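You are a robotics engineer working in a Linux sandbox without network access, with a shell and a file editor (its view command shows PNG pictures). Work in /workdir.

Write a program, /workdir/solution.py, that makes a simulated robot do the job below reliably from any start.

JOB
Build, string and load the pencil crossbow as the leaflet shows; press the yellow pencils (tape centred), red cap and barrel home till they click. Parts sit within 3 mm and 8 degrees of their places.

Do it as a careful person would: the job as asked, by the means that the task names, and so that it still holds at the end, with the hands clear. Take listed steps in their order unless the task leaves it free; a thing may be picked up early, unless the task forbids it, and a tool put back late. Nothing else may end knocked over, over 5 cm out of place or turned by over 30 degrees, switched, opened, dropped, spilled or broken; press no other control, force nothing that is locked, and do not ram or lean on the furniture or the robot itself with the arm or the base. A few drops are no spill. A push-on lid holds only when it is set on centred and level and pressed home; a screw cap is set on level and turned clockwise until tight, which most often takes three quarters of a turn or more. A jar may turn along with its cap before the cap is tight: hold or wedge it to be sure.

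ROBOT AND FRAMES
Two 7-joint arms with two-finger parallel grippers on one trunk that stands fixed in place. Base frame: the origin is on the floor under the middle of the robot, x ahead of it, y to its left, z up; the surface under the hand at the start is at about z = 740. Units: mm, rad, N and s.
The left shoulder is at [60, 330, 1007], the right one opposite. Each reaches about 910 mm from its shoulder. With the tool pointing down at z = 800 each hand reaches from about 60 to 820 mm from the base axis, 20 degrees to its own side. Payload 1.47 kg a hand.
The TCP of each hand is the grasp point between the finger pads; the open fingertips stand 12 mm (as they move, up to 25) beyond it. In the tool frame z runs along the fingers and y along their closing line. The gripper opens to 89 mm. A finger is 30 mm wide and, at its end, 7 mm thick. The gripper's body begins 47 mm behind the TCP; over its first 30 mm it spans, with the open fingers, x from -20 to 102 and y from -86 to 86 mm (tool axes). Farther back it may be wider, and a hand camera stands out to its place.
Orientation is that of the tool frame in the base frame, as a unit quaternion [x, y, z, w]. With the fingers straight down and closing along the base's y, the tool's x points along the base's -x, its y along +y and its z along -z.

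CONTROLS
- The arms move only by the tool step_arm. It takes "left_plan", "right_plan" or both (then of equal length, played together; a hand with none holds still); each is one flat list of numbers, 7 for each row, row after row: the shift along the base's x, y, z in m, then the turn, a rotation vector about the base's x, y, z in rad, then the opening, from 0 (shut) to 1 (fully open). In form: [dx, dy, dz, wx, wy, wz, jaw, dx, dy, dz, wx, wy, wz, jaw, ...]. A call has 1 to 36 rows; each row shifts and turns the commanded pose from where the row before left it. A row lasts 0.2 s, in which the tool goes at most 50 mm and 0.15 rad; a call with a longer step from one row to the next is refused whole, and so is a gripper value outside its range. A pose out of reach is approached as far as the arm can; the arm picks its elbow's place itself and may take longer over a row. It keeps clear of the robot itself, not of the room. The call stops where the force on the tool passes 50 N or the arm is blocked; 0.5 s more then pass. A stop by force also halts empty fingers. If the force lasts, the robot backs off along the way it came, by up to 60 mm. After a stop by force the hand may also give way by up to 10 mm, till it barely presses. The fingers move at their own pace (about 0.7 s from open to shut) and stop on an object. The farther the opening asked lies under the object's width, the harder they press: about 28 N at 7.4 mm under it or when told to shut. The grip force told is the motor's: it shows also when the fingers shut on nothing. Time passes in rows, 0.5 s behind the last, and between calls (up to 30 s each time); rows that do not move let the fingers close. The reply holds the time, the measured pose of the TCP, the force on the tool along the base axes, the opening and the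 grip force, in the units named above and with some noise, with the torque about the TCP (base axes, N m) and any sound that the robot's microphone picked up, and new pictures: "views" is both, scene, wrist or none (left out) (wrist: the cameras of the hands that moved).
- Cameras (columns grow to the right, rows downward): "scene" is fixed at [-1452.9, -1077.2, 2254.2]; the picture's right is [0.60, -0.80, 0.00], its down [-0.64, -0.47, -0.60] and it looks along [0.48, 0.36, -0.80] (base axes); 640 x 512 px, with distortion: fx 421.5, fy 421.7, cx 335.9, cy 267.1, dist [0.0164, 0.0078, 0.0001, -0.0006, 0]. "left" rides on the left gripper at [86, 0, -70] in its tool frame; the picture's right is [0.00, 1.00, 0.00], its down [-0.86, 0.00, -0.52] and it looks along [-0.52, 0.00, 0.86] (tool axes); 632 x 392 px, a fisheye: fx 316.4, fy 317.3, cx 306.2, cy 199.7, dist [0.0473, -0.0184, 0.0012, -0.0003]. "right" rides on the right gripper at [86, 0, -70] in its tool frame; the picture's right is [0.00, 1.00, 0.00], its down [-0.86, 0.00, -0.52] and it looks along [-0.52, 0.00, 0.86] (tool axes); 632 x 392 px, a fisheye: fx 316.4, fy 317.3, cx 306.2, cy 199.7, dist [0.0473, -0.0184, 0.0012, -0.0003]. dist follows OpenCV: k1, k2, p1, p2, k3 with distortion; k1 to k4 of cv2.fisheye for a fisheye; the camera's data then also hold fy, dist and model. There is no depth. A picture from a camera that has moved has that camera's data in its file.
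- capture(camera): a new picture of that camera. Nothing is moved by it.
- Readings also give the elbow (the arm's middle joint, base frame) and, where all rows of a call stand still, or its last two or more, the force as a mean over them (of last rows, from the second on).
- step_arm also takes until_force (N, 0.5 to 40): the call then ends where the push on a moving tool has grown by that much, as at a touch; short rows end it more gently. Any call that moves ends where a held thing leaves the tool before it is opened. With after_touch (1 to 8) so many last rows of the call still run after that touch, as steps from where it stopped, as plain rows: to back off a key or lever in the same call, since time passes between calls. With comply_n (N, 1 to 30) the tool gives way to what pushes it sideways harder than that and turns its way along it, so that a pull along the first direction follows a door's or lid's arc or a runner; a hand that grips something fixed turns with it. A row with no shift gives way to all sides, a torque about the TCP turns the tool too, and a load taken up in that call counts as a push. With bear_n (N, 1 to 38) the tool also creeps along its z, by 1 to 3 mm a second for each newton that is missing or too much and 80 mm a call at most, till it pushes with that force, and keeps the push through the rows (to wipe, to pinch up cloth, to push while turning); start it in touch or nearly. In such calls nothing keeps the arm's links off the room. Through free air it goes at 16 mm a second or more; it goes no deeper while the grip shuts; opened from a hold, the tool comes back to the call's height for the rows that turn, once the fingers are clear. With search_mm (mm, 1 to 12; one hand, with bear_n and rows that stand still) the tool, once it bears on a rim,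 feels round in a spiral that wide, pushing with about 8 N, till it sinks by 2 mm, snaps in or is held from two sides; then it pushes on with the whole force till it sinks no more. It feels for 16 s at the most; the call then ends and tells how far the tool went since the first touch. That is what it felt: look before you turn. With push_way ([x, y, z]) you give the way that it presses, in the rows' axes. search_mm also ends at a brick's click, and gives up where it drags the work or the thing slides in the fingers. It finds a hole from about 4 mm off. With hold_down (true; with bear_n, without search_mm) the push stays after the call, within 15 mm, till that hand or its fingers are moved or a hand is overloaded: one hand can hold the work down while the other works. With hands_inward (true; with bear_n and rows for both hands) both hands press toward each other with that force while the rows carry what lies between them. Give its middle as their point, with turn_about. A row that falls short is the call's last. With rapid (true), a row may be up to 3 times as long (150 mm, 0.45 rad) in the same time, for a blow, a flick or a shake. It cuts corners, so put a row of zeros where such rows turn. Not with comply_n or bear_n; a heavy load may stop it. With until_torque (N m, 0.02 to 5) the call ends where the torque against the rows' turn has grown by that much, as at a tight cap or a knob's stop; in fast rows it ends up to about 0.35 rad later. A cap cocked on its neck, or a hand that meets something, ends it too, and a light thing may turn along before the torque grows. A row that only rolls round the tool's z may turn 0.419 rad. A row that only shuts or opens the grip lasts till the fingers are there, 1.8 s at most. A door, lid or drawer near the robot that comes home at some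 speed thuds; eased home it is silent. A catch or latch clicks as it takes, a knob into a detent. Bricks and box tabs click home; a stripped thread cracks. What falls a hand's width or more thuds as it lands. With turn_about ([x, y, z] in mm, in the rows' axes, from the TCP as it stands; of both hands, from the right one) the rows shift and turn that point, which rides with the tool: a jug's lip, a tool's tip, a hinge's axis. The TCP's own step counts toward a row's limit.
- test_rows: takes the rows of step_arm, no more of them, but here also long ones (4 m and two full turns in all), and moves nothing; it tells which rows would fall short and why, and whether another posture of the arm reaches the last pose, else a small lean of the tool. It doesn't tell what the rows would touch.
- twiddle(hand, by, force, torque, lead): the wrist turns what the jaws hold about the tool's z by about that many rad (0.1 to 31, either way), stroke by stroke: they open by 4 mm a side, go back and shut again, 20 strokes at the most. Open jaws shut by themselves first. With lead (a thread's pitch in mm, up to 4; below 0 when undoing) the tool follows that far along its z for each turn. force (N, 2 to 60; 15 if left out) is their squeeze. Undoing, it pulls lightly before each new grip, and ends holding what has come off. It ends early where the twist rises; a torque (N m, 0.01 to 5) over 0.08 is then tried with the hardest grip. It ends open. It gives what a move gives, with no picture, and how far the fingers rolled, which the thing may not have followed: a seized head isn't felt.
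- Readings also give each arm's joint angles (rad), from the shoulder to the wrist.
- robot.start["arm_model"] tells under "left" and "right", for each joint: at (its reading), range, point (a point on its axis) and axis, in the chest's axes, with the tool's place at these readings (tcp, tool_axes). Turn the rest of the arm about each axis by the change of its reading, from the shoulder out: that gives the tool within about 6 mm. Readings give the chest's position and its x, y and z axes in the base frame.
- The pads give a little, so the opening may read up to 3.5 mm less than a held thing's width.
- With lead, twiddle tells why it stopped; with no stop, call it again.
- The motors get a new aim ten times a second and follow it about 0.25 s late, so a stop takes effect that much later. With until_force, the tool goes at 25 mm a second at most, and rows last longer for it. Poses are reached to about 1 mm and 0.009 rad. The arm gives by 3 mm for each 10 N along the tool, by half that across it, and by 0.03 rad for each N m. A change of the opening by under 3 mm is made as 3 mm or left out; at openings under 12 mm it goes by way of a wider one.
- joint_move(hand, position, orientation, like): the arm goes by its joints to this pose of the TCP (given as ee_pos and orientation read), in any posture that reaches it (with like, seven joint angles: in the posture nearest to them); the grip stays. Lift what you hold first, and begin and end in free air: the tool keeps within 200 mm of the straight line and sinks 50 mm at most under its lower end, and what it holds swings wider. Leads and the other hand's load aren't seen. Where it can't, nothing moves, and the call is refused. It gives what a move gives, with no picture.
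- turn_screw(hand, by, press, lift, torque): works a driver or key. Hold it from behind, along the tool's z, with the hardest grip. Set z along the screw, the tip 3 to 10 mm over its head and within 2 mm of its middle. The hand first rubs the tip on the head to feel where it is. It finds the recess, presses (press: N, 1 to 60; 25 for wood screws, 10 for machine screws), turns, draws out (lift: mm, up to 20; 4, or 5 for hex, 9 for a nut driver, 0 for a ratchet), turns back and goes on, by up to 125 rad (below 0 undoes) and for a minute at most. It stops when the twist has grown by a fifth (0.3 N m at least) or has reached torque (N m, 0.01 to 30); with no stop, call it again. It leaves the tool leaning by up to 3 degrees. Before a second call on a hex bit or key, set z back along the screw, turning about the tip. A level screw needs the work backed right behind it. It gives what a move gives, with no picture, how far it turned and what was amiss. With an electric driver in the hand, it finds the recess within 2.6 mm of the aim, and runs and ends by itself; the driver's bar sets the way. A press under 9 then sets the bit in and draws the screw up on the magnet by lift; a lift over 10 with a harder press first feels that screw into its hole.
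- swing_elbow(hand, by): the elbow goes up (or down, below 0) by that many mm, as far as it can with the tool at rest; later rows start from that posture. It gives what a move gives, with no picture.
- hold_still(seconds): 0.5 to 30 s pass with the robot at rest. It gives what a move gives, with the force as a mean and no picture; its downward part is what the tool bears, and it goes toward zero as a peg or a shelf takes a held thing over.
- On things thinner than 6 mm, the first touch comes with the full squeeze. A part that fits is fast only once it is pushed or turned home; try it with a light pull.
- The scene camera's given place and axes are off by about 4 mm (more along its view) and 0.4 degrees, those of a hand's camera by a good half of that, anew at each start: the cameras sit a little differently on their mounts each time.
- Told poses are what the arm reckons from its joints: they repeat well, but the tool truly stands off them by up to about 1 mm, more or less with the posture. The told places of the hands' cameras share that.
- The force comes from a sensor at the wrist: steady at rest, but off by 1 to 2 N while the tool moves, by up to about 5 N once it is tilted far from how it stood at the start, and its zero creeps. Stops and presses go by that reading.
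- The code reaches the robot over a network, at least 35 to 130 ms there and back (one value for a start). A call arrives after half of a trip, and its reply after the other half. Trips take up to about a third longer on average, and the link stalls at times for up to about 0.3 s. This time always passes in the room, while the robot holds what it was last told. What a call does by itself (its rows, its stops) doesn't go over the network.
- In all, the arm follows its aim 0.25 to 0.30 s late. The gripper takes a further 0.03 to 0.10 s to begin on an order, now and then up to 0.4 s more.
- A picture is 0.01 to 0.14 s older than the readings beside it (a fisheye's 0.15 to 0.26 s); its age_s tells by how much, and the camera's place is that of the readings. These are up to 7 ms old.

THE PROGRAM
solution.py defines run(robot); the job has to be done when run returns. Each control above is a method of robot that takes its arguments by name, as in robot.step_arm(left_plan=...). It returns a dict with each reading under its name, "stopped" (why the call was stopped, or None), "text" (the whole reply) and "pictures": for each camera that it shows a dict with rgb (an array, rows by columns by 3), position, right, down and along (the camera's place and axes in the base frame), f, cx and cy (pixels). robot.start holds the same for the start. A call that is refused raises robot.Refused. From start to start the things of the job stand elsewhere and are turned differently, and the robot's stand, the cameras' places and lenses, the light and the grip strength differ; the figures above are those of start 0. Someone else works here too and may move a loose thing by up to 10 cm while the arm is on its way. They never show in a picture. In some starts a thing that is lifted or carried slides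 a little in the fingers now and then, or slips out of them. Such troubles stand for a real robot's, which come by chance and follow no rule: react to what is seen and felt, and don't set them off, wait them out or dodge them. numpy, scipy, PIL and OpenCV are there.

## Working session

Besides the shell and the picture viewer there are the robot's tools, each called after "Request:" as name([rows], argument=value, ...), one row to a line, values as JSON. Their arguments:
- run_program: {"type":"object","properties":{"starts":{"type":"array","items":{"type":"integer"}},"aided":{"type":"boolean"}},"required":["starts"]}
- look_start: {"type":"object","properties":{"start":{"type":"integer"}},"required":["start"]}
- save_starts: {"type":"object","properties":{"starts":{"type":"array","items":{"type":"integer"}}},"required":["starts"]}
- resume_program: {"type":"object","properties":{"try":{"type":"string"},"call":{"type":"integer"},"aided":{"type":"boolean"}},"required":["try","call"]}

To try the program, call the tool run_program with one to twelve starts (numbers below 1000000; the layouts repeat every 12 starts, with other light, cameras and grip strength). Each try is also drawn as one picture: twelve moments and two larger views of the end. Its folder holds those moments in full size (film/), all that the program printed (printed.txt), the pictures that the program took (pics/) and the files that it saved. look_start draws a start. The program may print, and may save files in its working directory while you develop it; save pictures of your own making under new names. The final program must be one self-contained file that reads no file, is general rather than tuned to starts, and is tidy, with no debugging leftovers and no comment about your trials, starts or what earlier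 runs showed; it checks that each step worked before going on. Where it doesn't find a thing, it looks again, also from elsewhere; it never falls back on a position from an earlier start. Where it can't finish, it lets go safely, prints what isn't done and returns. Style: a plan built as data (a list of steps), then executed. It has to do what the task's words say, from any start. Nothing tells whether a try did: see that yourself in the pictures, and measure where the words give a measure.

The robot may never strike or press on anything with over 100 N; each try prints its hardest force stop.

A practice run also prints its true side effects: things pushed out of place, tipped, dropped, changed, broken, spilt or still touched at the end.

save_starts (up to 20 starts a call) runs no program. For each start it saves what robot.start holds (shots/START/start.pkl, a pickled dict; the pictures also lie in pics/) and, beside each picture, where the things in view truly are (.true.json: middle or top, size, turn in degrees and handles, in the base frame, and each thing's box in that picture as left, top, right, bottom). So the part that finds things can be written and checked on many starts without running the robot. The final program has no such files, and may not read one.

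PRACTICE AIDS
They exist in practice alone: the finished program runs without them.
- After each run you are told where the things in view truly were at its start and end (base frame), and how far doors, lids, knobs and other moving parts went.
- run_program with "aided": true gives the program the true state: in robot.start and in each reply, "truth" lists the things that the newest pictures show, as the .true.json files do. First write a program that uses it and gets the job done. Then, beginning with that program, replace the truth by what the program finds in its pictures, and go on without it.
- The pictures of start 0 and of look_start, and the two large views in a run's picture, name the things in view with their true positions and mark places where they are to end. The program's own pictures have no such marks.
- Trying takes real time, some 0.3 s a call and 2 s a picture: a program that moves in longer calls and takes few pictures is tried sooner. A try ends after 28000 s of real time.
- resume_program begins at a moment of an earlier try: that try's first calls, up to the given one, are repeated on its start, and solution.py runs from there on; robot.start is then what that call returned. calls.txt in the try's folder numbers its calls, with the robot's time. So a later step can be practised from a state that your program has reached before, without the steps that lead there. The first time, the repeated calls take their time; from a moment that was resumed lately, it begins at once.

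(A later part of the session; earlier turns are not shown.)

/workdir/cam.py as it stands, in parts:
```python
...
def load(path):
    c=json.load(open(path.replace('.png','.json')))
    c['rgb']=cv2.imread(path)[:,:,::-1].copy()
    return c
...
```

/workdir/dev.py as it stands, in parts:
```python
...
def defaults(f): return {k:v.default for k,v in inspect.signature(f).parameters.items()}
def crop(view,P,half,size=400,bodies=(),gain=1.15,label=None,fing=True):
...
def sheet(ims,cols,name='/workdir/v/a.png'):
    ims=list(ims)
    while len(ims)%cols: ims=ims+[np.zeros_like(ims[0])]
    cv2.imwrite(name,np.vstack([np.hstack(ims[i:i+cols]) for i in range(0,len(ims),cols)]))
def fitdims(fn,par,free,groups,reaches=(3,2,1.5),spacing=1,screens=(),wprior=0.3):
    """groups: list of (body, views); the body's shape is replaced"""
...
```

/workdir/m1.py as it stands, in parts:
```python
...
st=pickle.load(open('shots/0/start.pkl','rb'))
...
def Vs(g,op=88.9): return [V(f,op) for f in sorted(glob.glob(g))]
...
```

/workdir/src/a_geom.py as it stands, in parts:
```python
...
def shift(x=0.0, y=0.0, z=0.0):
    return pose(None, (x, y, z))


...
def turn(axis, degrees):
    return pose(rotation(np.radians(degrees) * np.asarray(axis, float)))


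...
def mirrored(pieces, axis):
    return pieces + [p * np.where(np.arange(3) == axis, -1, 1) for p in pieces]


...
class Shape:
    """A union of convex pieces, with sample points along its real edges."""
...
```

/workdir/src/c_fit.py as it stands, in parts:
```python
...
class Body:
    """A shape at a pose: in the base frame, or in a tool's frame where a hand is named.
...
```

View /workdir/v/a.png

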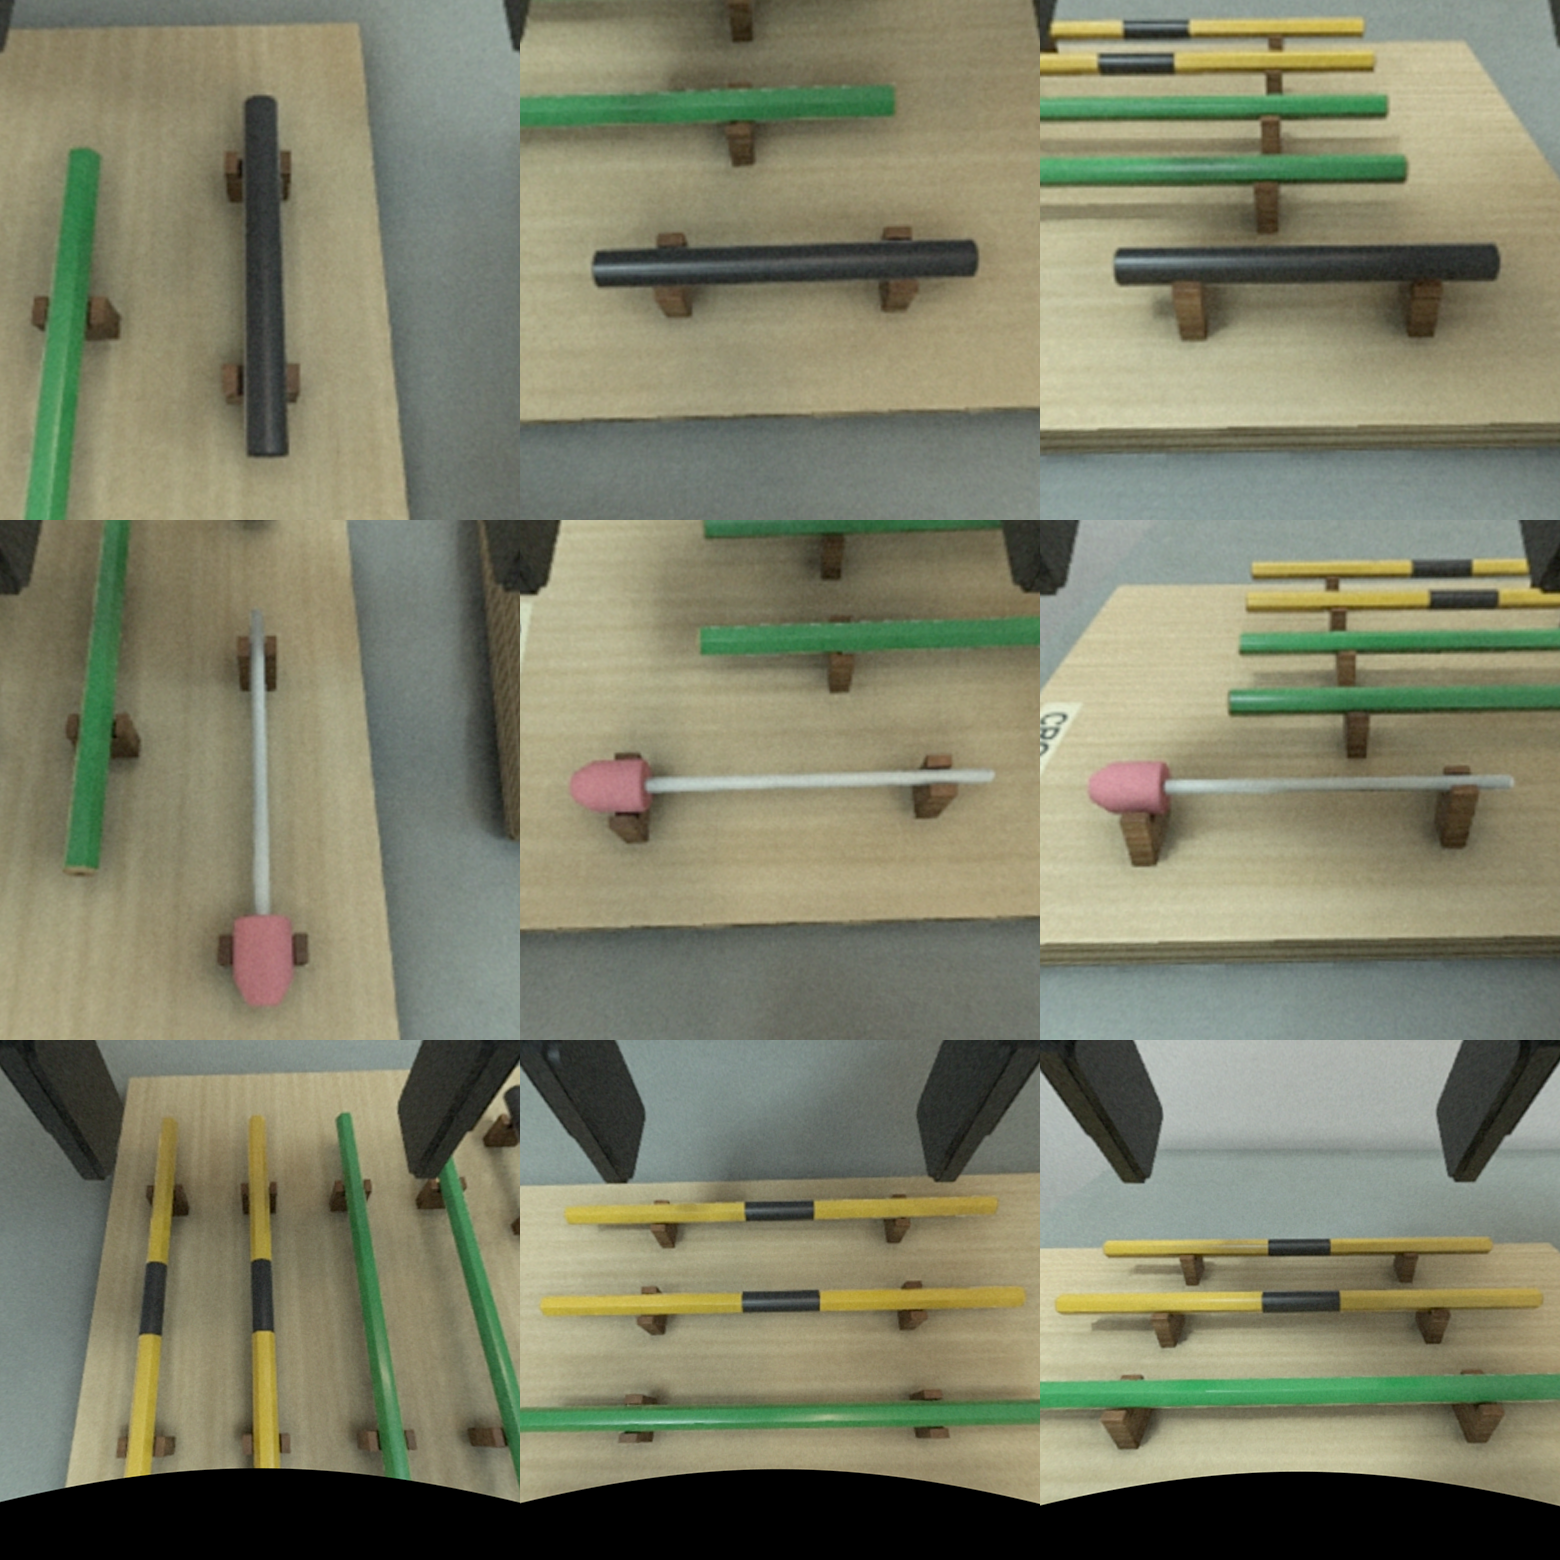

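```bash
cd /workdir; cat > q.py <<'E'
from m2 import *
vs=Vs('runs/005_start0/v_rack*')
def pencil(l=87.5,r=4): return [rod([(-l,r),(l,r)],6)]
def taped(l=87.5,r=4,t=14,tr=4.15): return [rod([(-l,r),(l,r)],6),rod([(-t,tr),(t,tr)],6)]
def barrel(l=40,r=4): return [rod([(-l,r),(l,r)],16)]
def dart(x0=-79,r=1.5,R=6,h1=10,R2=5,h2=14.5,R3=2.5,h3=18): return [rod([(x0,r),(0,r)],12),rod([(0,R),(h1,R),(h2,R2),(h3,R3)],16)]
def rest(l=3,w=8,h=12,iw=4.5,t=16): return [box(-l,l,-w,w,0,h)]+mirrored([box(-l,l,iw,w,h,t)],1)
S=[30,30,30,.01,.1,.1]
y=Body(Shape(taped()),shift(383,497,765)@turn(EZ,2),S); g=Body(Shape(pencil()),shift(385,417,765)@turn(EZ,2),S)
b=Body(Shape(barrel()),shift(446,378,765)@turn(EZ,2),S); d=Body(Shape(dart()),shift(320,375,766)@turn(EZ,-178)@shift(30.5),S)
rs=[Body(Shape(rest(),1),shift(*p,749)@turn(EZ,2)@shift(s),[5,5,2,.001,.001,.01]) for p,s in(((383,497),50),((383,497),-50),((385,417),50),((385,417),-50),((446,378),24),((446,378),-24))]
fit([y,g,b,d]+rs,vs,(8,6,4,3,2))
for q in [y,g,b,d]+rs: print(q.T[:3,3],q.T[:3,0],q.score)
fitdims(taped,defaults(taped),list(defaults(taped)),[(y,vs[6:])])
fitdims(pencil,defaults(pencil),list(defaults(pencil)),[(g,vs)])
fitdims(barrel,defaults(barrel),list(defaults(barrel)),[(b,vs[:6])])
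fitdims(dart,defaults(dart),list(defaults(dart)),[(d,vs[:6])])
for r in rs: r.screens=[y,g,b]
fitdims(rest,defaults(rest),list(defaults(rest)),[(r,vs) for r in rs])
for q in [y,g,b,d]+rs: print(q.T[:3,3],q.T[:3,0],q.score)
B=[y,g,b,d]+rs
ims=[crop(v,[466,378,765],30,520,B) for v in vs[:3]]+[crop(v,[290,375,766],25,520,B) for v in vs[3:6]]+[crop(v,[360,375,765],25,520,B) for v in vs[3:6]]
sheet(ims,3)
E
python q.py
```

```text
[383.78 497.42 763.58] [ 1.    0.03 -0.  ] 0.7027277589895483
[385.81 417.05 763.21] [1.   0.03 0.  ] 0.7611903781214302
[447.35 377.34 763.84] [1.   0.03 0.  ] 0.8092933477280988
[288.34 374.17 764.41] [-1.   -0.03 -0.  ] 0.6990273666031666
[434.16 499.03 747.79] [1.   0.03 0.  ] 0.5205211308471969
[333.56 496.58 747.67] [1.   0.03 0.  ] 0.5748350262819185
[436.2  418.51 747.88] [1.   0.04 0.  ] 0.547327441210807
[335.73 416.04 747.69] [1.   0.03 0.  ] 0.6028760928113224
[472.11 379.16 747.57] [1.   0.04 0.  ] 0.5246137030832464
[422.24 377.99 747.82] [1.   0.04 0.  ] 0.5543195040111469
taped med 0.273 {'l': 87.53, 'r': 3.98, 't': 14.1, 'tr': 3.98}
pencil med 0.218 {'l': 87.56, 'r': 3.89}
barrel med 0.176 {'l': 40.04, 'r': 3.89}
dart med 0.288 {'x0': -79.03, 'r': 1.37, 'R': 5.93, 'h1': 11.89, 'R2': 4.87, 'h2': 14.33, 'R3': 3.09, 'h3': 16.67}
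rest med 0.164 {'l': 2.89, 'w': 7.54, 'h': 11.35, 'iw': 3.68, 't': 14.72}
[383.72 497.42 763.46] [1.   0.03 0.  ] 0.7027277589895483
[385.82 417.08 763.18] [1.   0.03 0.  ] 0.7611903781214302
[447.31 377.41 763.93] [1.   0.03 0.  ] 0.8092933477280988
[288.44 374.01 764.82] [-1.   -0.02 -0.01] 0.6990273666031666
[434.11 498.68 748.43] [1.   0.02 0.  ] 0.5205211308471969
[333.6  495.91 748.51] [1.   0.03 0.  ] 0.5748350262819185
[436.39 418.27 748.08] [1.   0.02 0.01] 0.547327441210807
[335.77 415.77 748.03] [1.   0.02 0.  ] 0.6028760928113224
[472.41 378.95 748.35] [1.   0.03 0.01] 0.5246137030832464
[422.32 377.6  748.02] [1.   0.03 0.01] 0.5543195040111469
```

View /workdir/v/a.png

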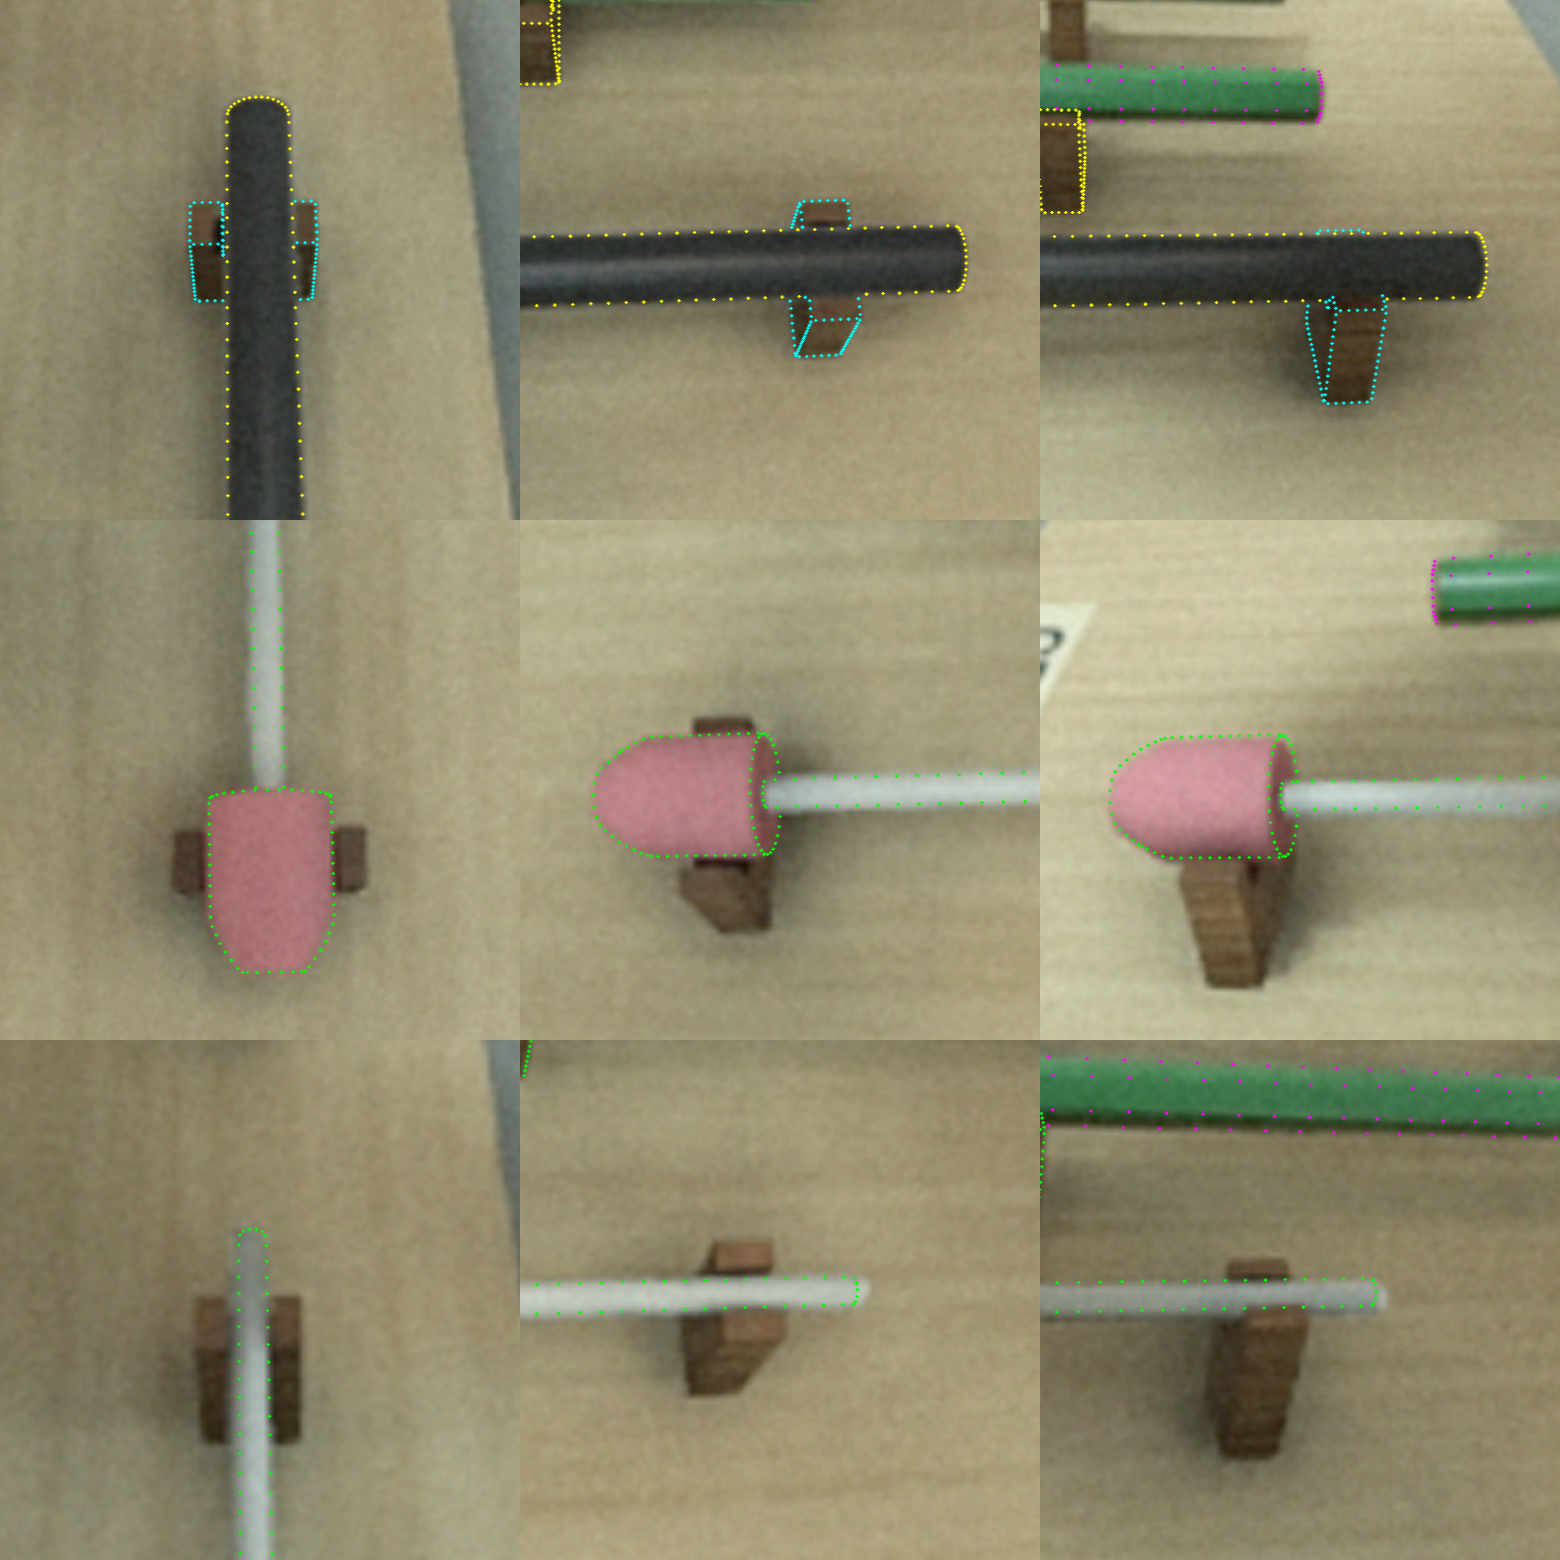

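```bash
cd /workdir; cat > q.py <<'E'
from m2 import *
for h in HANDS:
    m=st['arm_model'][h]
    print(h, m if not isinstance(m,dict) else '\n'.join(f'{k}: {v}' for k,v in m.items()))
for s in range(12):
    th={}
    for f in glob.glob(f'shots/{s}/pics/*.true.json'):
        for t in json.load(open(f))['things']: th[(t['name'],tuple(t['centre']))]=t
    print(s,' | '.join(f"{t['name'].split()[-1]} {[int(x) for x in t['centre']]} y{t.get('yaw',0):.0f} t{t.get('tilt',0)}" for k,t in sorted(th.items()) if 'pencil' not in t['name'] and 'string'!=t['name'][3:] and 'barrel' not in t['name']))
vs=Vs('runs/005_start0/v_peg*')
ims=[crop(v,[330,-48,758],30,390) for v in vs]
for v in Vs('runs/007_start0/v_peg_*',0):
    p,R=v.raw['other']; ims.append(crop(v,p+R@[0,0,25],30,390))
sheet(ims,5)
E
python q.py
```

```text
left at: [1.2226, -0.58172, -0.88977, 2.12983, -0.44698, 1.41983, -2.64889]
range: [[-3.05433, 3.05433], [-2.02458, 2.05949], [-3.05433, 3.05433], [-0.05236, 3.15905], [-3.05433, 3.05433], [-1.65806, 3.10669], [-3.05433, 3.05433]]
point: [[60.0, 330.0, 0.0], [60.0, 330.0, 0.0], [5.1, 481.3, 244.8], [52.8, 469.3, 263.0], [376.1, 333.4, 280.8], [376.1, 333.4, 280.8], [443.1, 297.4, 183.8]]
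axis: [[0.0, 0.0, -1.0], [0.94, 0.3413, 0.0], [0.1875, -0.5165, -0.8355], [0.3703, 0.825, -0.4269], [-0.8708, 0.4683, 0.1498], [0.4738, 0.8807, 0.0006], [-0.0008, -0.0002, 1.0]]
slides: [False, False, False, False, False, False, False]
tcp: [443.3, 297.4, 34.0]
tool_axes: [[-1.0, 0.0009, -0.0008], [0.0009, 1.0, 0.0002], [0.0008, 0.0002, -1.0]]
right at: [1.457, -0.32376, -0.91159, 2.15583, -0.27314, 1.20166, -2.46999]
range: [[-3.05433, 3.05433], [-2.02458, 2.05949], [-3.05433, 3.05433], [-0.05236, 3.15905], [-3.05433, 3.05433], [-1.65806, 3.10669], [-3.05433, 3.05433]]
point: [[60.0, -330.0, 0.0], [60.0, -330.0, 0.0], [49.4, -422.6, 277.8], [94.1, -397.0, 288.0], [378.1, -197.7, 233.9], [378.1, -197.7, 233.9], [437.6, -150.4, 136.9]]
axis: [[0.0, 0.0, 1.0], [-0.9935, 0.1135, 0.0], [-0.0361, -0.316, 0.9481], [-0.5235, 0.8141, 0.2514], [0.7296, 0.5807, -0.3611], [-0.6228, 0.7824, -0.0001], [-0.0001, -0.0003, -1.0]]
slides: [False, False, False, False, False, False, False]
tcp: [437.5, -150.4, -12.9]
tool_axes: [[-1.0, -0.0007, 0.0001], [-0.0007, 1.0, -0.0003], [-0.0001, -0.0003, -1.0]]
0 peg [334, -55, 763] y116 t0 | board [400, -103, 750] y-90 t0 | cap [551, -160, 754] y111 t20 | saddle [350, -267, 750] y-61 t0 | jig [391, 184, 774] y-94 t0 | dart [320, 375, 766] y-178 t0 | tip [333, 24, 751] y16 t90 | tip [350, -7, 763] y101 t0 | band [405, -88, 755] y-90 t0 | band [530, 202, 746] y-32 t0
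1 peg [432, -175, 763] y34 t0 | board [500, -203, 750] y-90 t0 | cap [374, -365, 748] y-178 t0 | saddle [354, -292, 759] y41 t0 | jig [515, 84, 774] y-91 t0 | dart [474, 275, 766] y-164 t0 | tip [565, -117, 764] y-109 t4 | tip [591, -126, 763] y82 t0 | band [505, -188, 755] y-90 t0 | band [644, 39, 746] y162 t0
2 peg [505, -317, 758] y-27 t116 | board [450, -253, 750] y-90 t0 | cap [339, -424, 748] y-28 t0 | saddle [613, -85, 750] y-12 t0 | jig [472, 41, 774] y-93 t0 | dart [429, 221, 766] y-173 t0 | tip [646, -377, 748] y127 t135 | tip [658, -323, 750] y111 t124 | band [307, -100, 746] y-178 t0 | band [455, -238, 755] y-90 t0
3 peg [350, -219, 763] y-49 t0 | board [493, -142, 750] y-92 t0 | cap [577, -67, 757] y-91 t0 | saddle [690, -257, 750] y95 t0 | jig [531, 130, 774] y-76 t0 | dart [430, 339, 766] y-178 t0 | tip [523, -112, 763] y56 t0 | tip [587, -170, 757] y18 t135 | band [498, -127, 755] y-92 t0 | band [610, -324, 746] y137 t0
4 peg [336, -249, 763] y1 t0 | board [433, -182, 750] y-89 t0 | cap [736, -222, 748] y124 t0 | saddle [430, -296, 758] y-127 t27 | jig [445, 134, 774] y-95 t0 | dart [374, 313, 766] y-177 t0 | tip [406, -11, 751] y-111 t90 | tip [552, 13, 751] y-65 t90 | band [307, 218, 746] y77 t0 | band [438, -167, 755] y-89 t0
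5 peg [634, -353, 750] y-180 t116 | board [575, -204, 750] y-94 t0 | cap [677, -189, 757] y40 t0 | saddle [781, -32, 750] y25 t0 | jig [622, 65, 774] y-89 t0 | dart [581, 270, 766] y-170 t0 | tip [552, -74, 753] y-10 t90 | tip [626, -81, 751] y-23 t90 | band [528, -211, 755] y-11 t0 | band [581, -189, 755] y-94 t0
6 peg [517, -216, 763] y68 t0 | board [431, -193, 750] y-93 t0 | cap [677, -305, 748] y-110 t0 | saddle [431, -72, 755] y-92 t24 | jig [482, 93, 774] y-91 t0 | dart [430, 279, 766] y-173 t0 | tip [355, -235, 763] y129 t0 | tip [369, -90, 766] y132 t18 | band [357, 76, 746] y101 t0 | band [436, -179, 755] y-93 t0
7 peg [364, -260, 754] y-32 t0 | board [424, -91, 750] y-92 t0 | cap [607, 248, 748] y-153 t0 | saddle [506, -165, 759] y-63 t0 | jig [444, 185, 774] y-85 t0 | dart [374, 402, 766] y174 t0 | tip [547, 51, 748] y-37 t135 | tip [562, 81, 752] y5 t90 | band [266, 1, 746] y-93 t180 | band [429, -76, 755] y-92 t0
8 peg [292, -184, 763] y158 t0 | board [391, -261, 750] y-92 t0 | cap [504, -180, 757] y164 t0 | saddle [403, -379, 756] y-106 t27 | jig [394, 36, 774] y-97 t0 | dart [334, 240, 766] y-175 t0 | tip [313, -251, 765] y147 t6 | tip [340, -236, 767] y-149 t47 | band [396, -246, 755] y-92 t0 | band [553, 83, 746] y-82 t0
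9 peg [304, 12, 754] y-125 t0 | board [450, -153, 750] y-90 t0 | cap [574, -293, 750] y-56 t14 | saddle [646, 34, 750] y79 t0 | jig [481, 129, 774] y-83 t0 | dart [414, 338, 766] y-172 t0 | tip [553, -239, 763] y61 t0 | tip [651, -227, 751] y15 t90 | band [410, -318, 746] y-127 t0 | band [455, -138, 755] y-90 t0
10 peg [634, -228, 754] y80 t0 | board [429, -144, 750] y-88 t0 | cap [309, -261, 753] y-157 t24 | saddle [290, -185, 759] y113 t0 | jig [476, 135, 774] y-88 t0 | dart [431, 336, 766] y-168 t0 | tip [573, -159, 763] y171 t0 | tip [588, -70, 763] y-113 t0 | band [378, -338, 746] y87 t0 | band [434, -128, 755] y-88 t0
11 peg [336, -309, 763] y174 t0 | cap [653, -225, 748] y-166 t0 | saddle [565, 37, 750] y-160 t0 | jig [415, 72, 774] y-90 t0 | dart [362, 262, 766] y-166 t0 | tip [381, -163, 763] y20 t0 | tip [395, -107, 765] y132 t4 | band [259, 42, 746] y103 t0 | band [400, -193, 755] y-90 t0
```

View /workdir/v/a.png

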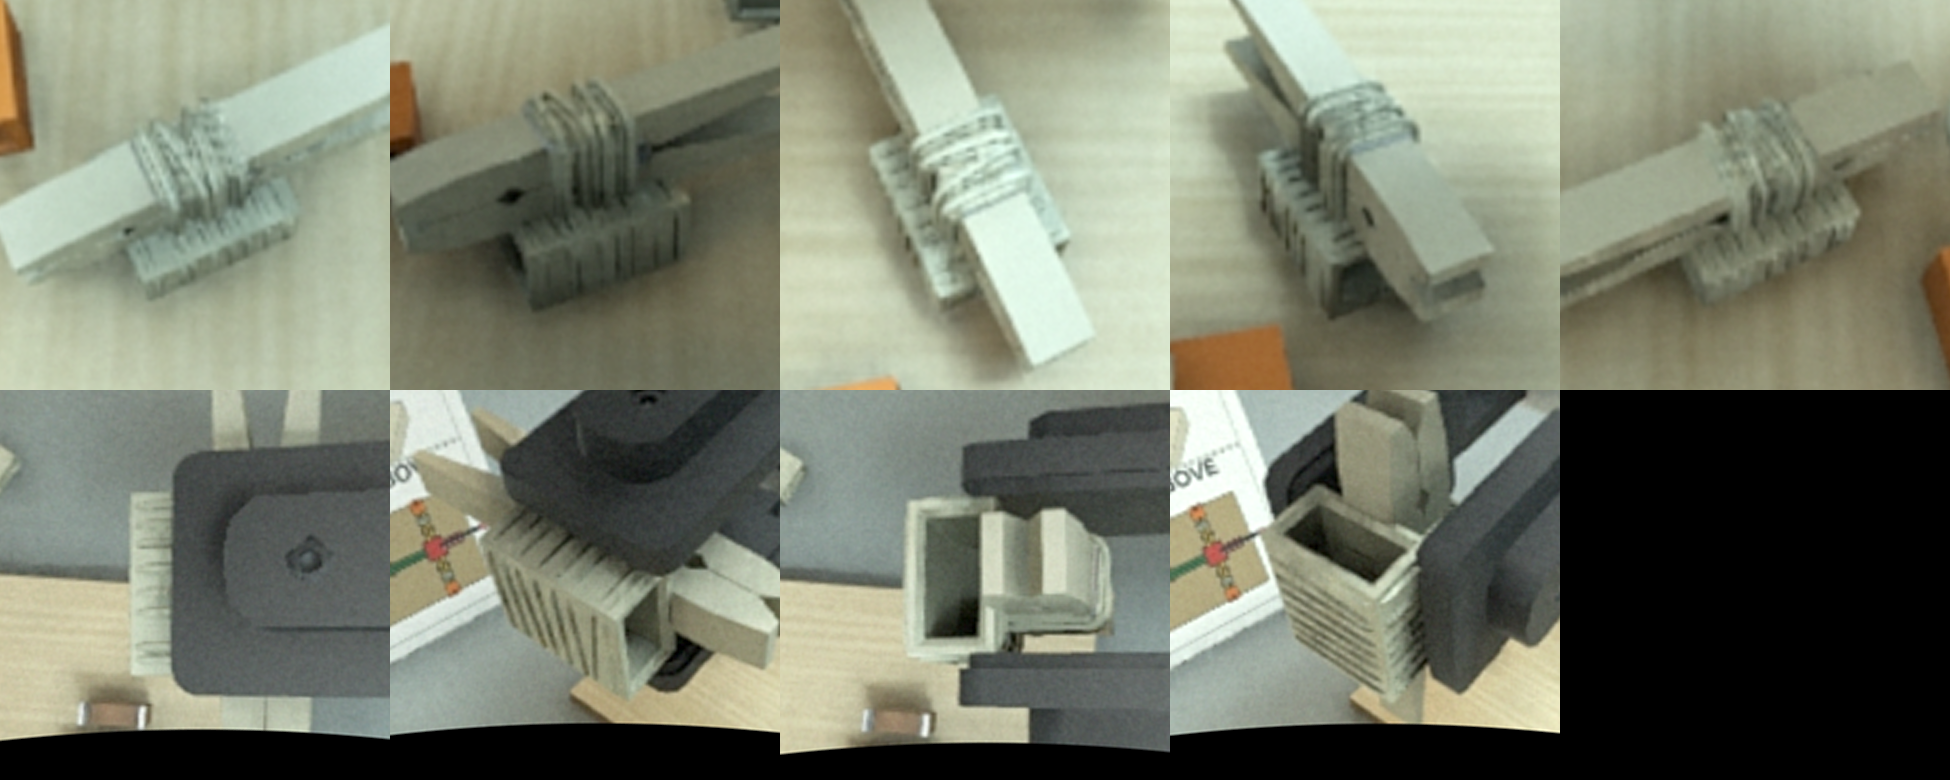

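```bash
cd /workdir; head -12 runs/007_start0/calls.txt | cut -c1-250; grep -h -i -A3 "reach\|short" runs/00*/printed.txt | cut -c1-400 | head -30; grep -h -i "test_rows" runs/00*/calls.txt | head -3 | cut -c1-300; python -c "
import pickle
s=pickle.load(open('shots/0/start.pkl','rb'))
print(s.keys()); print(s['pictures']['left'].keys()); print(s['text'][:1500])"
```

```text
1 1.8 s step_arm
2 4.2 s step_arm
3 4.2 s capture
4 6.0 s step_arm
5 6.1 s capture
6 8.3 s step_arm
7 8.3 s capture
8 10.1 s step_arm
9 10.2 s capture
10 11.8 s step_arm
11 11.9 s capture
12 14.3 s step_arm
left 1 {'stopped': None, 'text': 'every row is in reach', 'every row is in reach': '', 'pictures': {}}
left -1 {'stopped': None, 'text': "left hand would fall short: row 5, 6, 7, 8, 9, 10, 11, 12, 13, 14, 15 (row 5: the arm would meet the robot's body; short by 0.0 mm and 0.279 rad; another posture of the arm reaches the last pose)", 'left hand would fall short': "row 5, 6, 7, 8, 9, 10, 11, 12, 13, 14, 15 (row 5: the arm would meet the robot's body; short by 0.0 mm and 0.279 rad; another posture of
right 1 {'stopped': None, 'text': 'right hand would fall short: row 5, 6, 7, 8, 9, 10, 11, 12, 13, 14, 15 (row 5: joint 7 at its end (1 is at the shoulder); short by 0.0 mm and 0.07 rad; another posture of the arm reaches the last pose)', 'right hand would fall short': 'row 5, 6, 7, 8, 9, 10, 11, 12, 13, 14, 15 (row 5: joint 7 at its end (1 is at the shoulder); short by 0.0 mm and 0.07 rad; anothe
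right -1 {'stopped': None, 'text': 'every row is in reach', 'every row is in reach': '', 'pictures': {}}
go right [ 480 -290  850] err [-0.4  0.6  0.7] [-0.    0.11  0.11] None [0.1, 0.8, 0.0] t 2.0
small moves
(0, 0, 0) [479.4, -290.6, 850.1] [-0.001, 1.0, 0.0, 0.0] [0.0, 0.3, -0.2] [1.794, -0.159, -1.696, 2.382, -0.232, 0.754, -2.875] 2.9
1 0.1 s test_rows
2 0.1 s test_rows
3 0.2 s test_rows
dict_keys(['stopped', 'text', 'clock', 'left_ee_pos', 'left_orientation', 'left_contact_force', 'left_ft_torque', 'left_opening', 'left_grip_force', 'left_joint angles', 'left_elbow', 'right_ee_pos', 'right_orientation', 'right_contact_force', 'right_ft_torque', 'right_opening', 'right_grip_force', 'right_joint angles', 'right_elbow', 'chest position', 'chest axes', 'pictures', 'arm_model'])
dict_keys(['position', 'right', 'down', 'along', 'f', 'cx', 'cy', 'fy', 'dist', 'model', 'age_s', 'rgb'])
clock: 0.0
left_ee_pos: [443.0, 297.7, 1041.1]
left_orientation: [0.0, 1.0, 0.0, 0.0]
left_contact_force: [0.0, 0.0, 0.0]
left_ft_torque: [0.0, 0.0, 0.0]
left_opening: 88.9
left_grip_force: 0.0
left_joint angles: [1.222, -0.581, -0.89, 2.129, -0.447, 1.421, -2.649]
left_elbow: [53.0, 469.1, 1270.0]
right_ee_pos: [437.7, -150.2, 994.2]
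right_orientation: [-0.001, 1.0, 0.0, 0.0]
right_contact_force: [0.0, 0.0, 0.0]
right_ft_torque: [0.0, 0.0, 0.0]
right_opening: 88.9
right_grip_force: 0.1
right_joint angles: [1.457, -0.323, -0.911, 2.155, -0.272, 1.201, -2.47]
right_elbow: [93.9, -397.0, 1295.1]
chest position: [0.2, -0.1, 1006.9]
chest axes: [[1.0, 0.0004, 0.0], [-0.0004, 1.0, 0.0], [0.0, 0.0, 1.0]]
```

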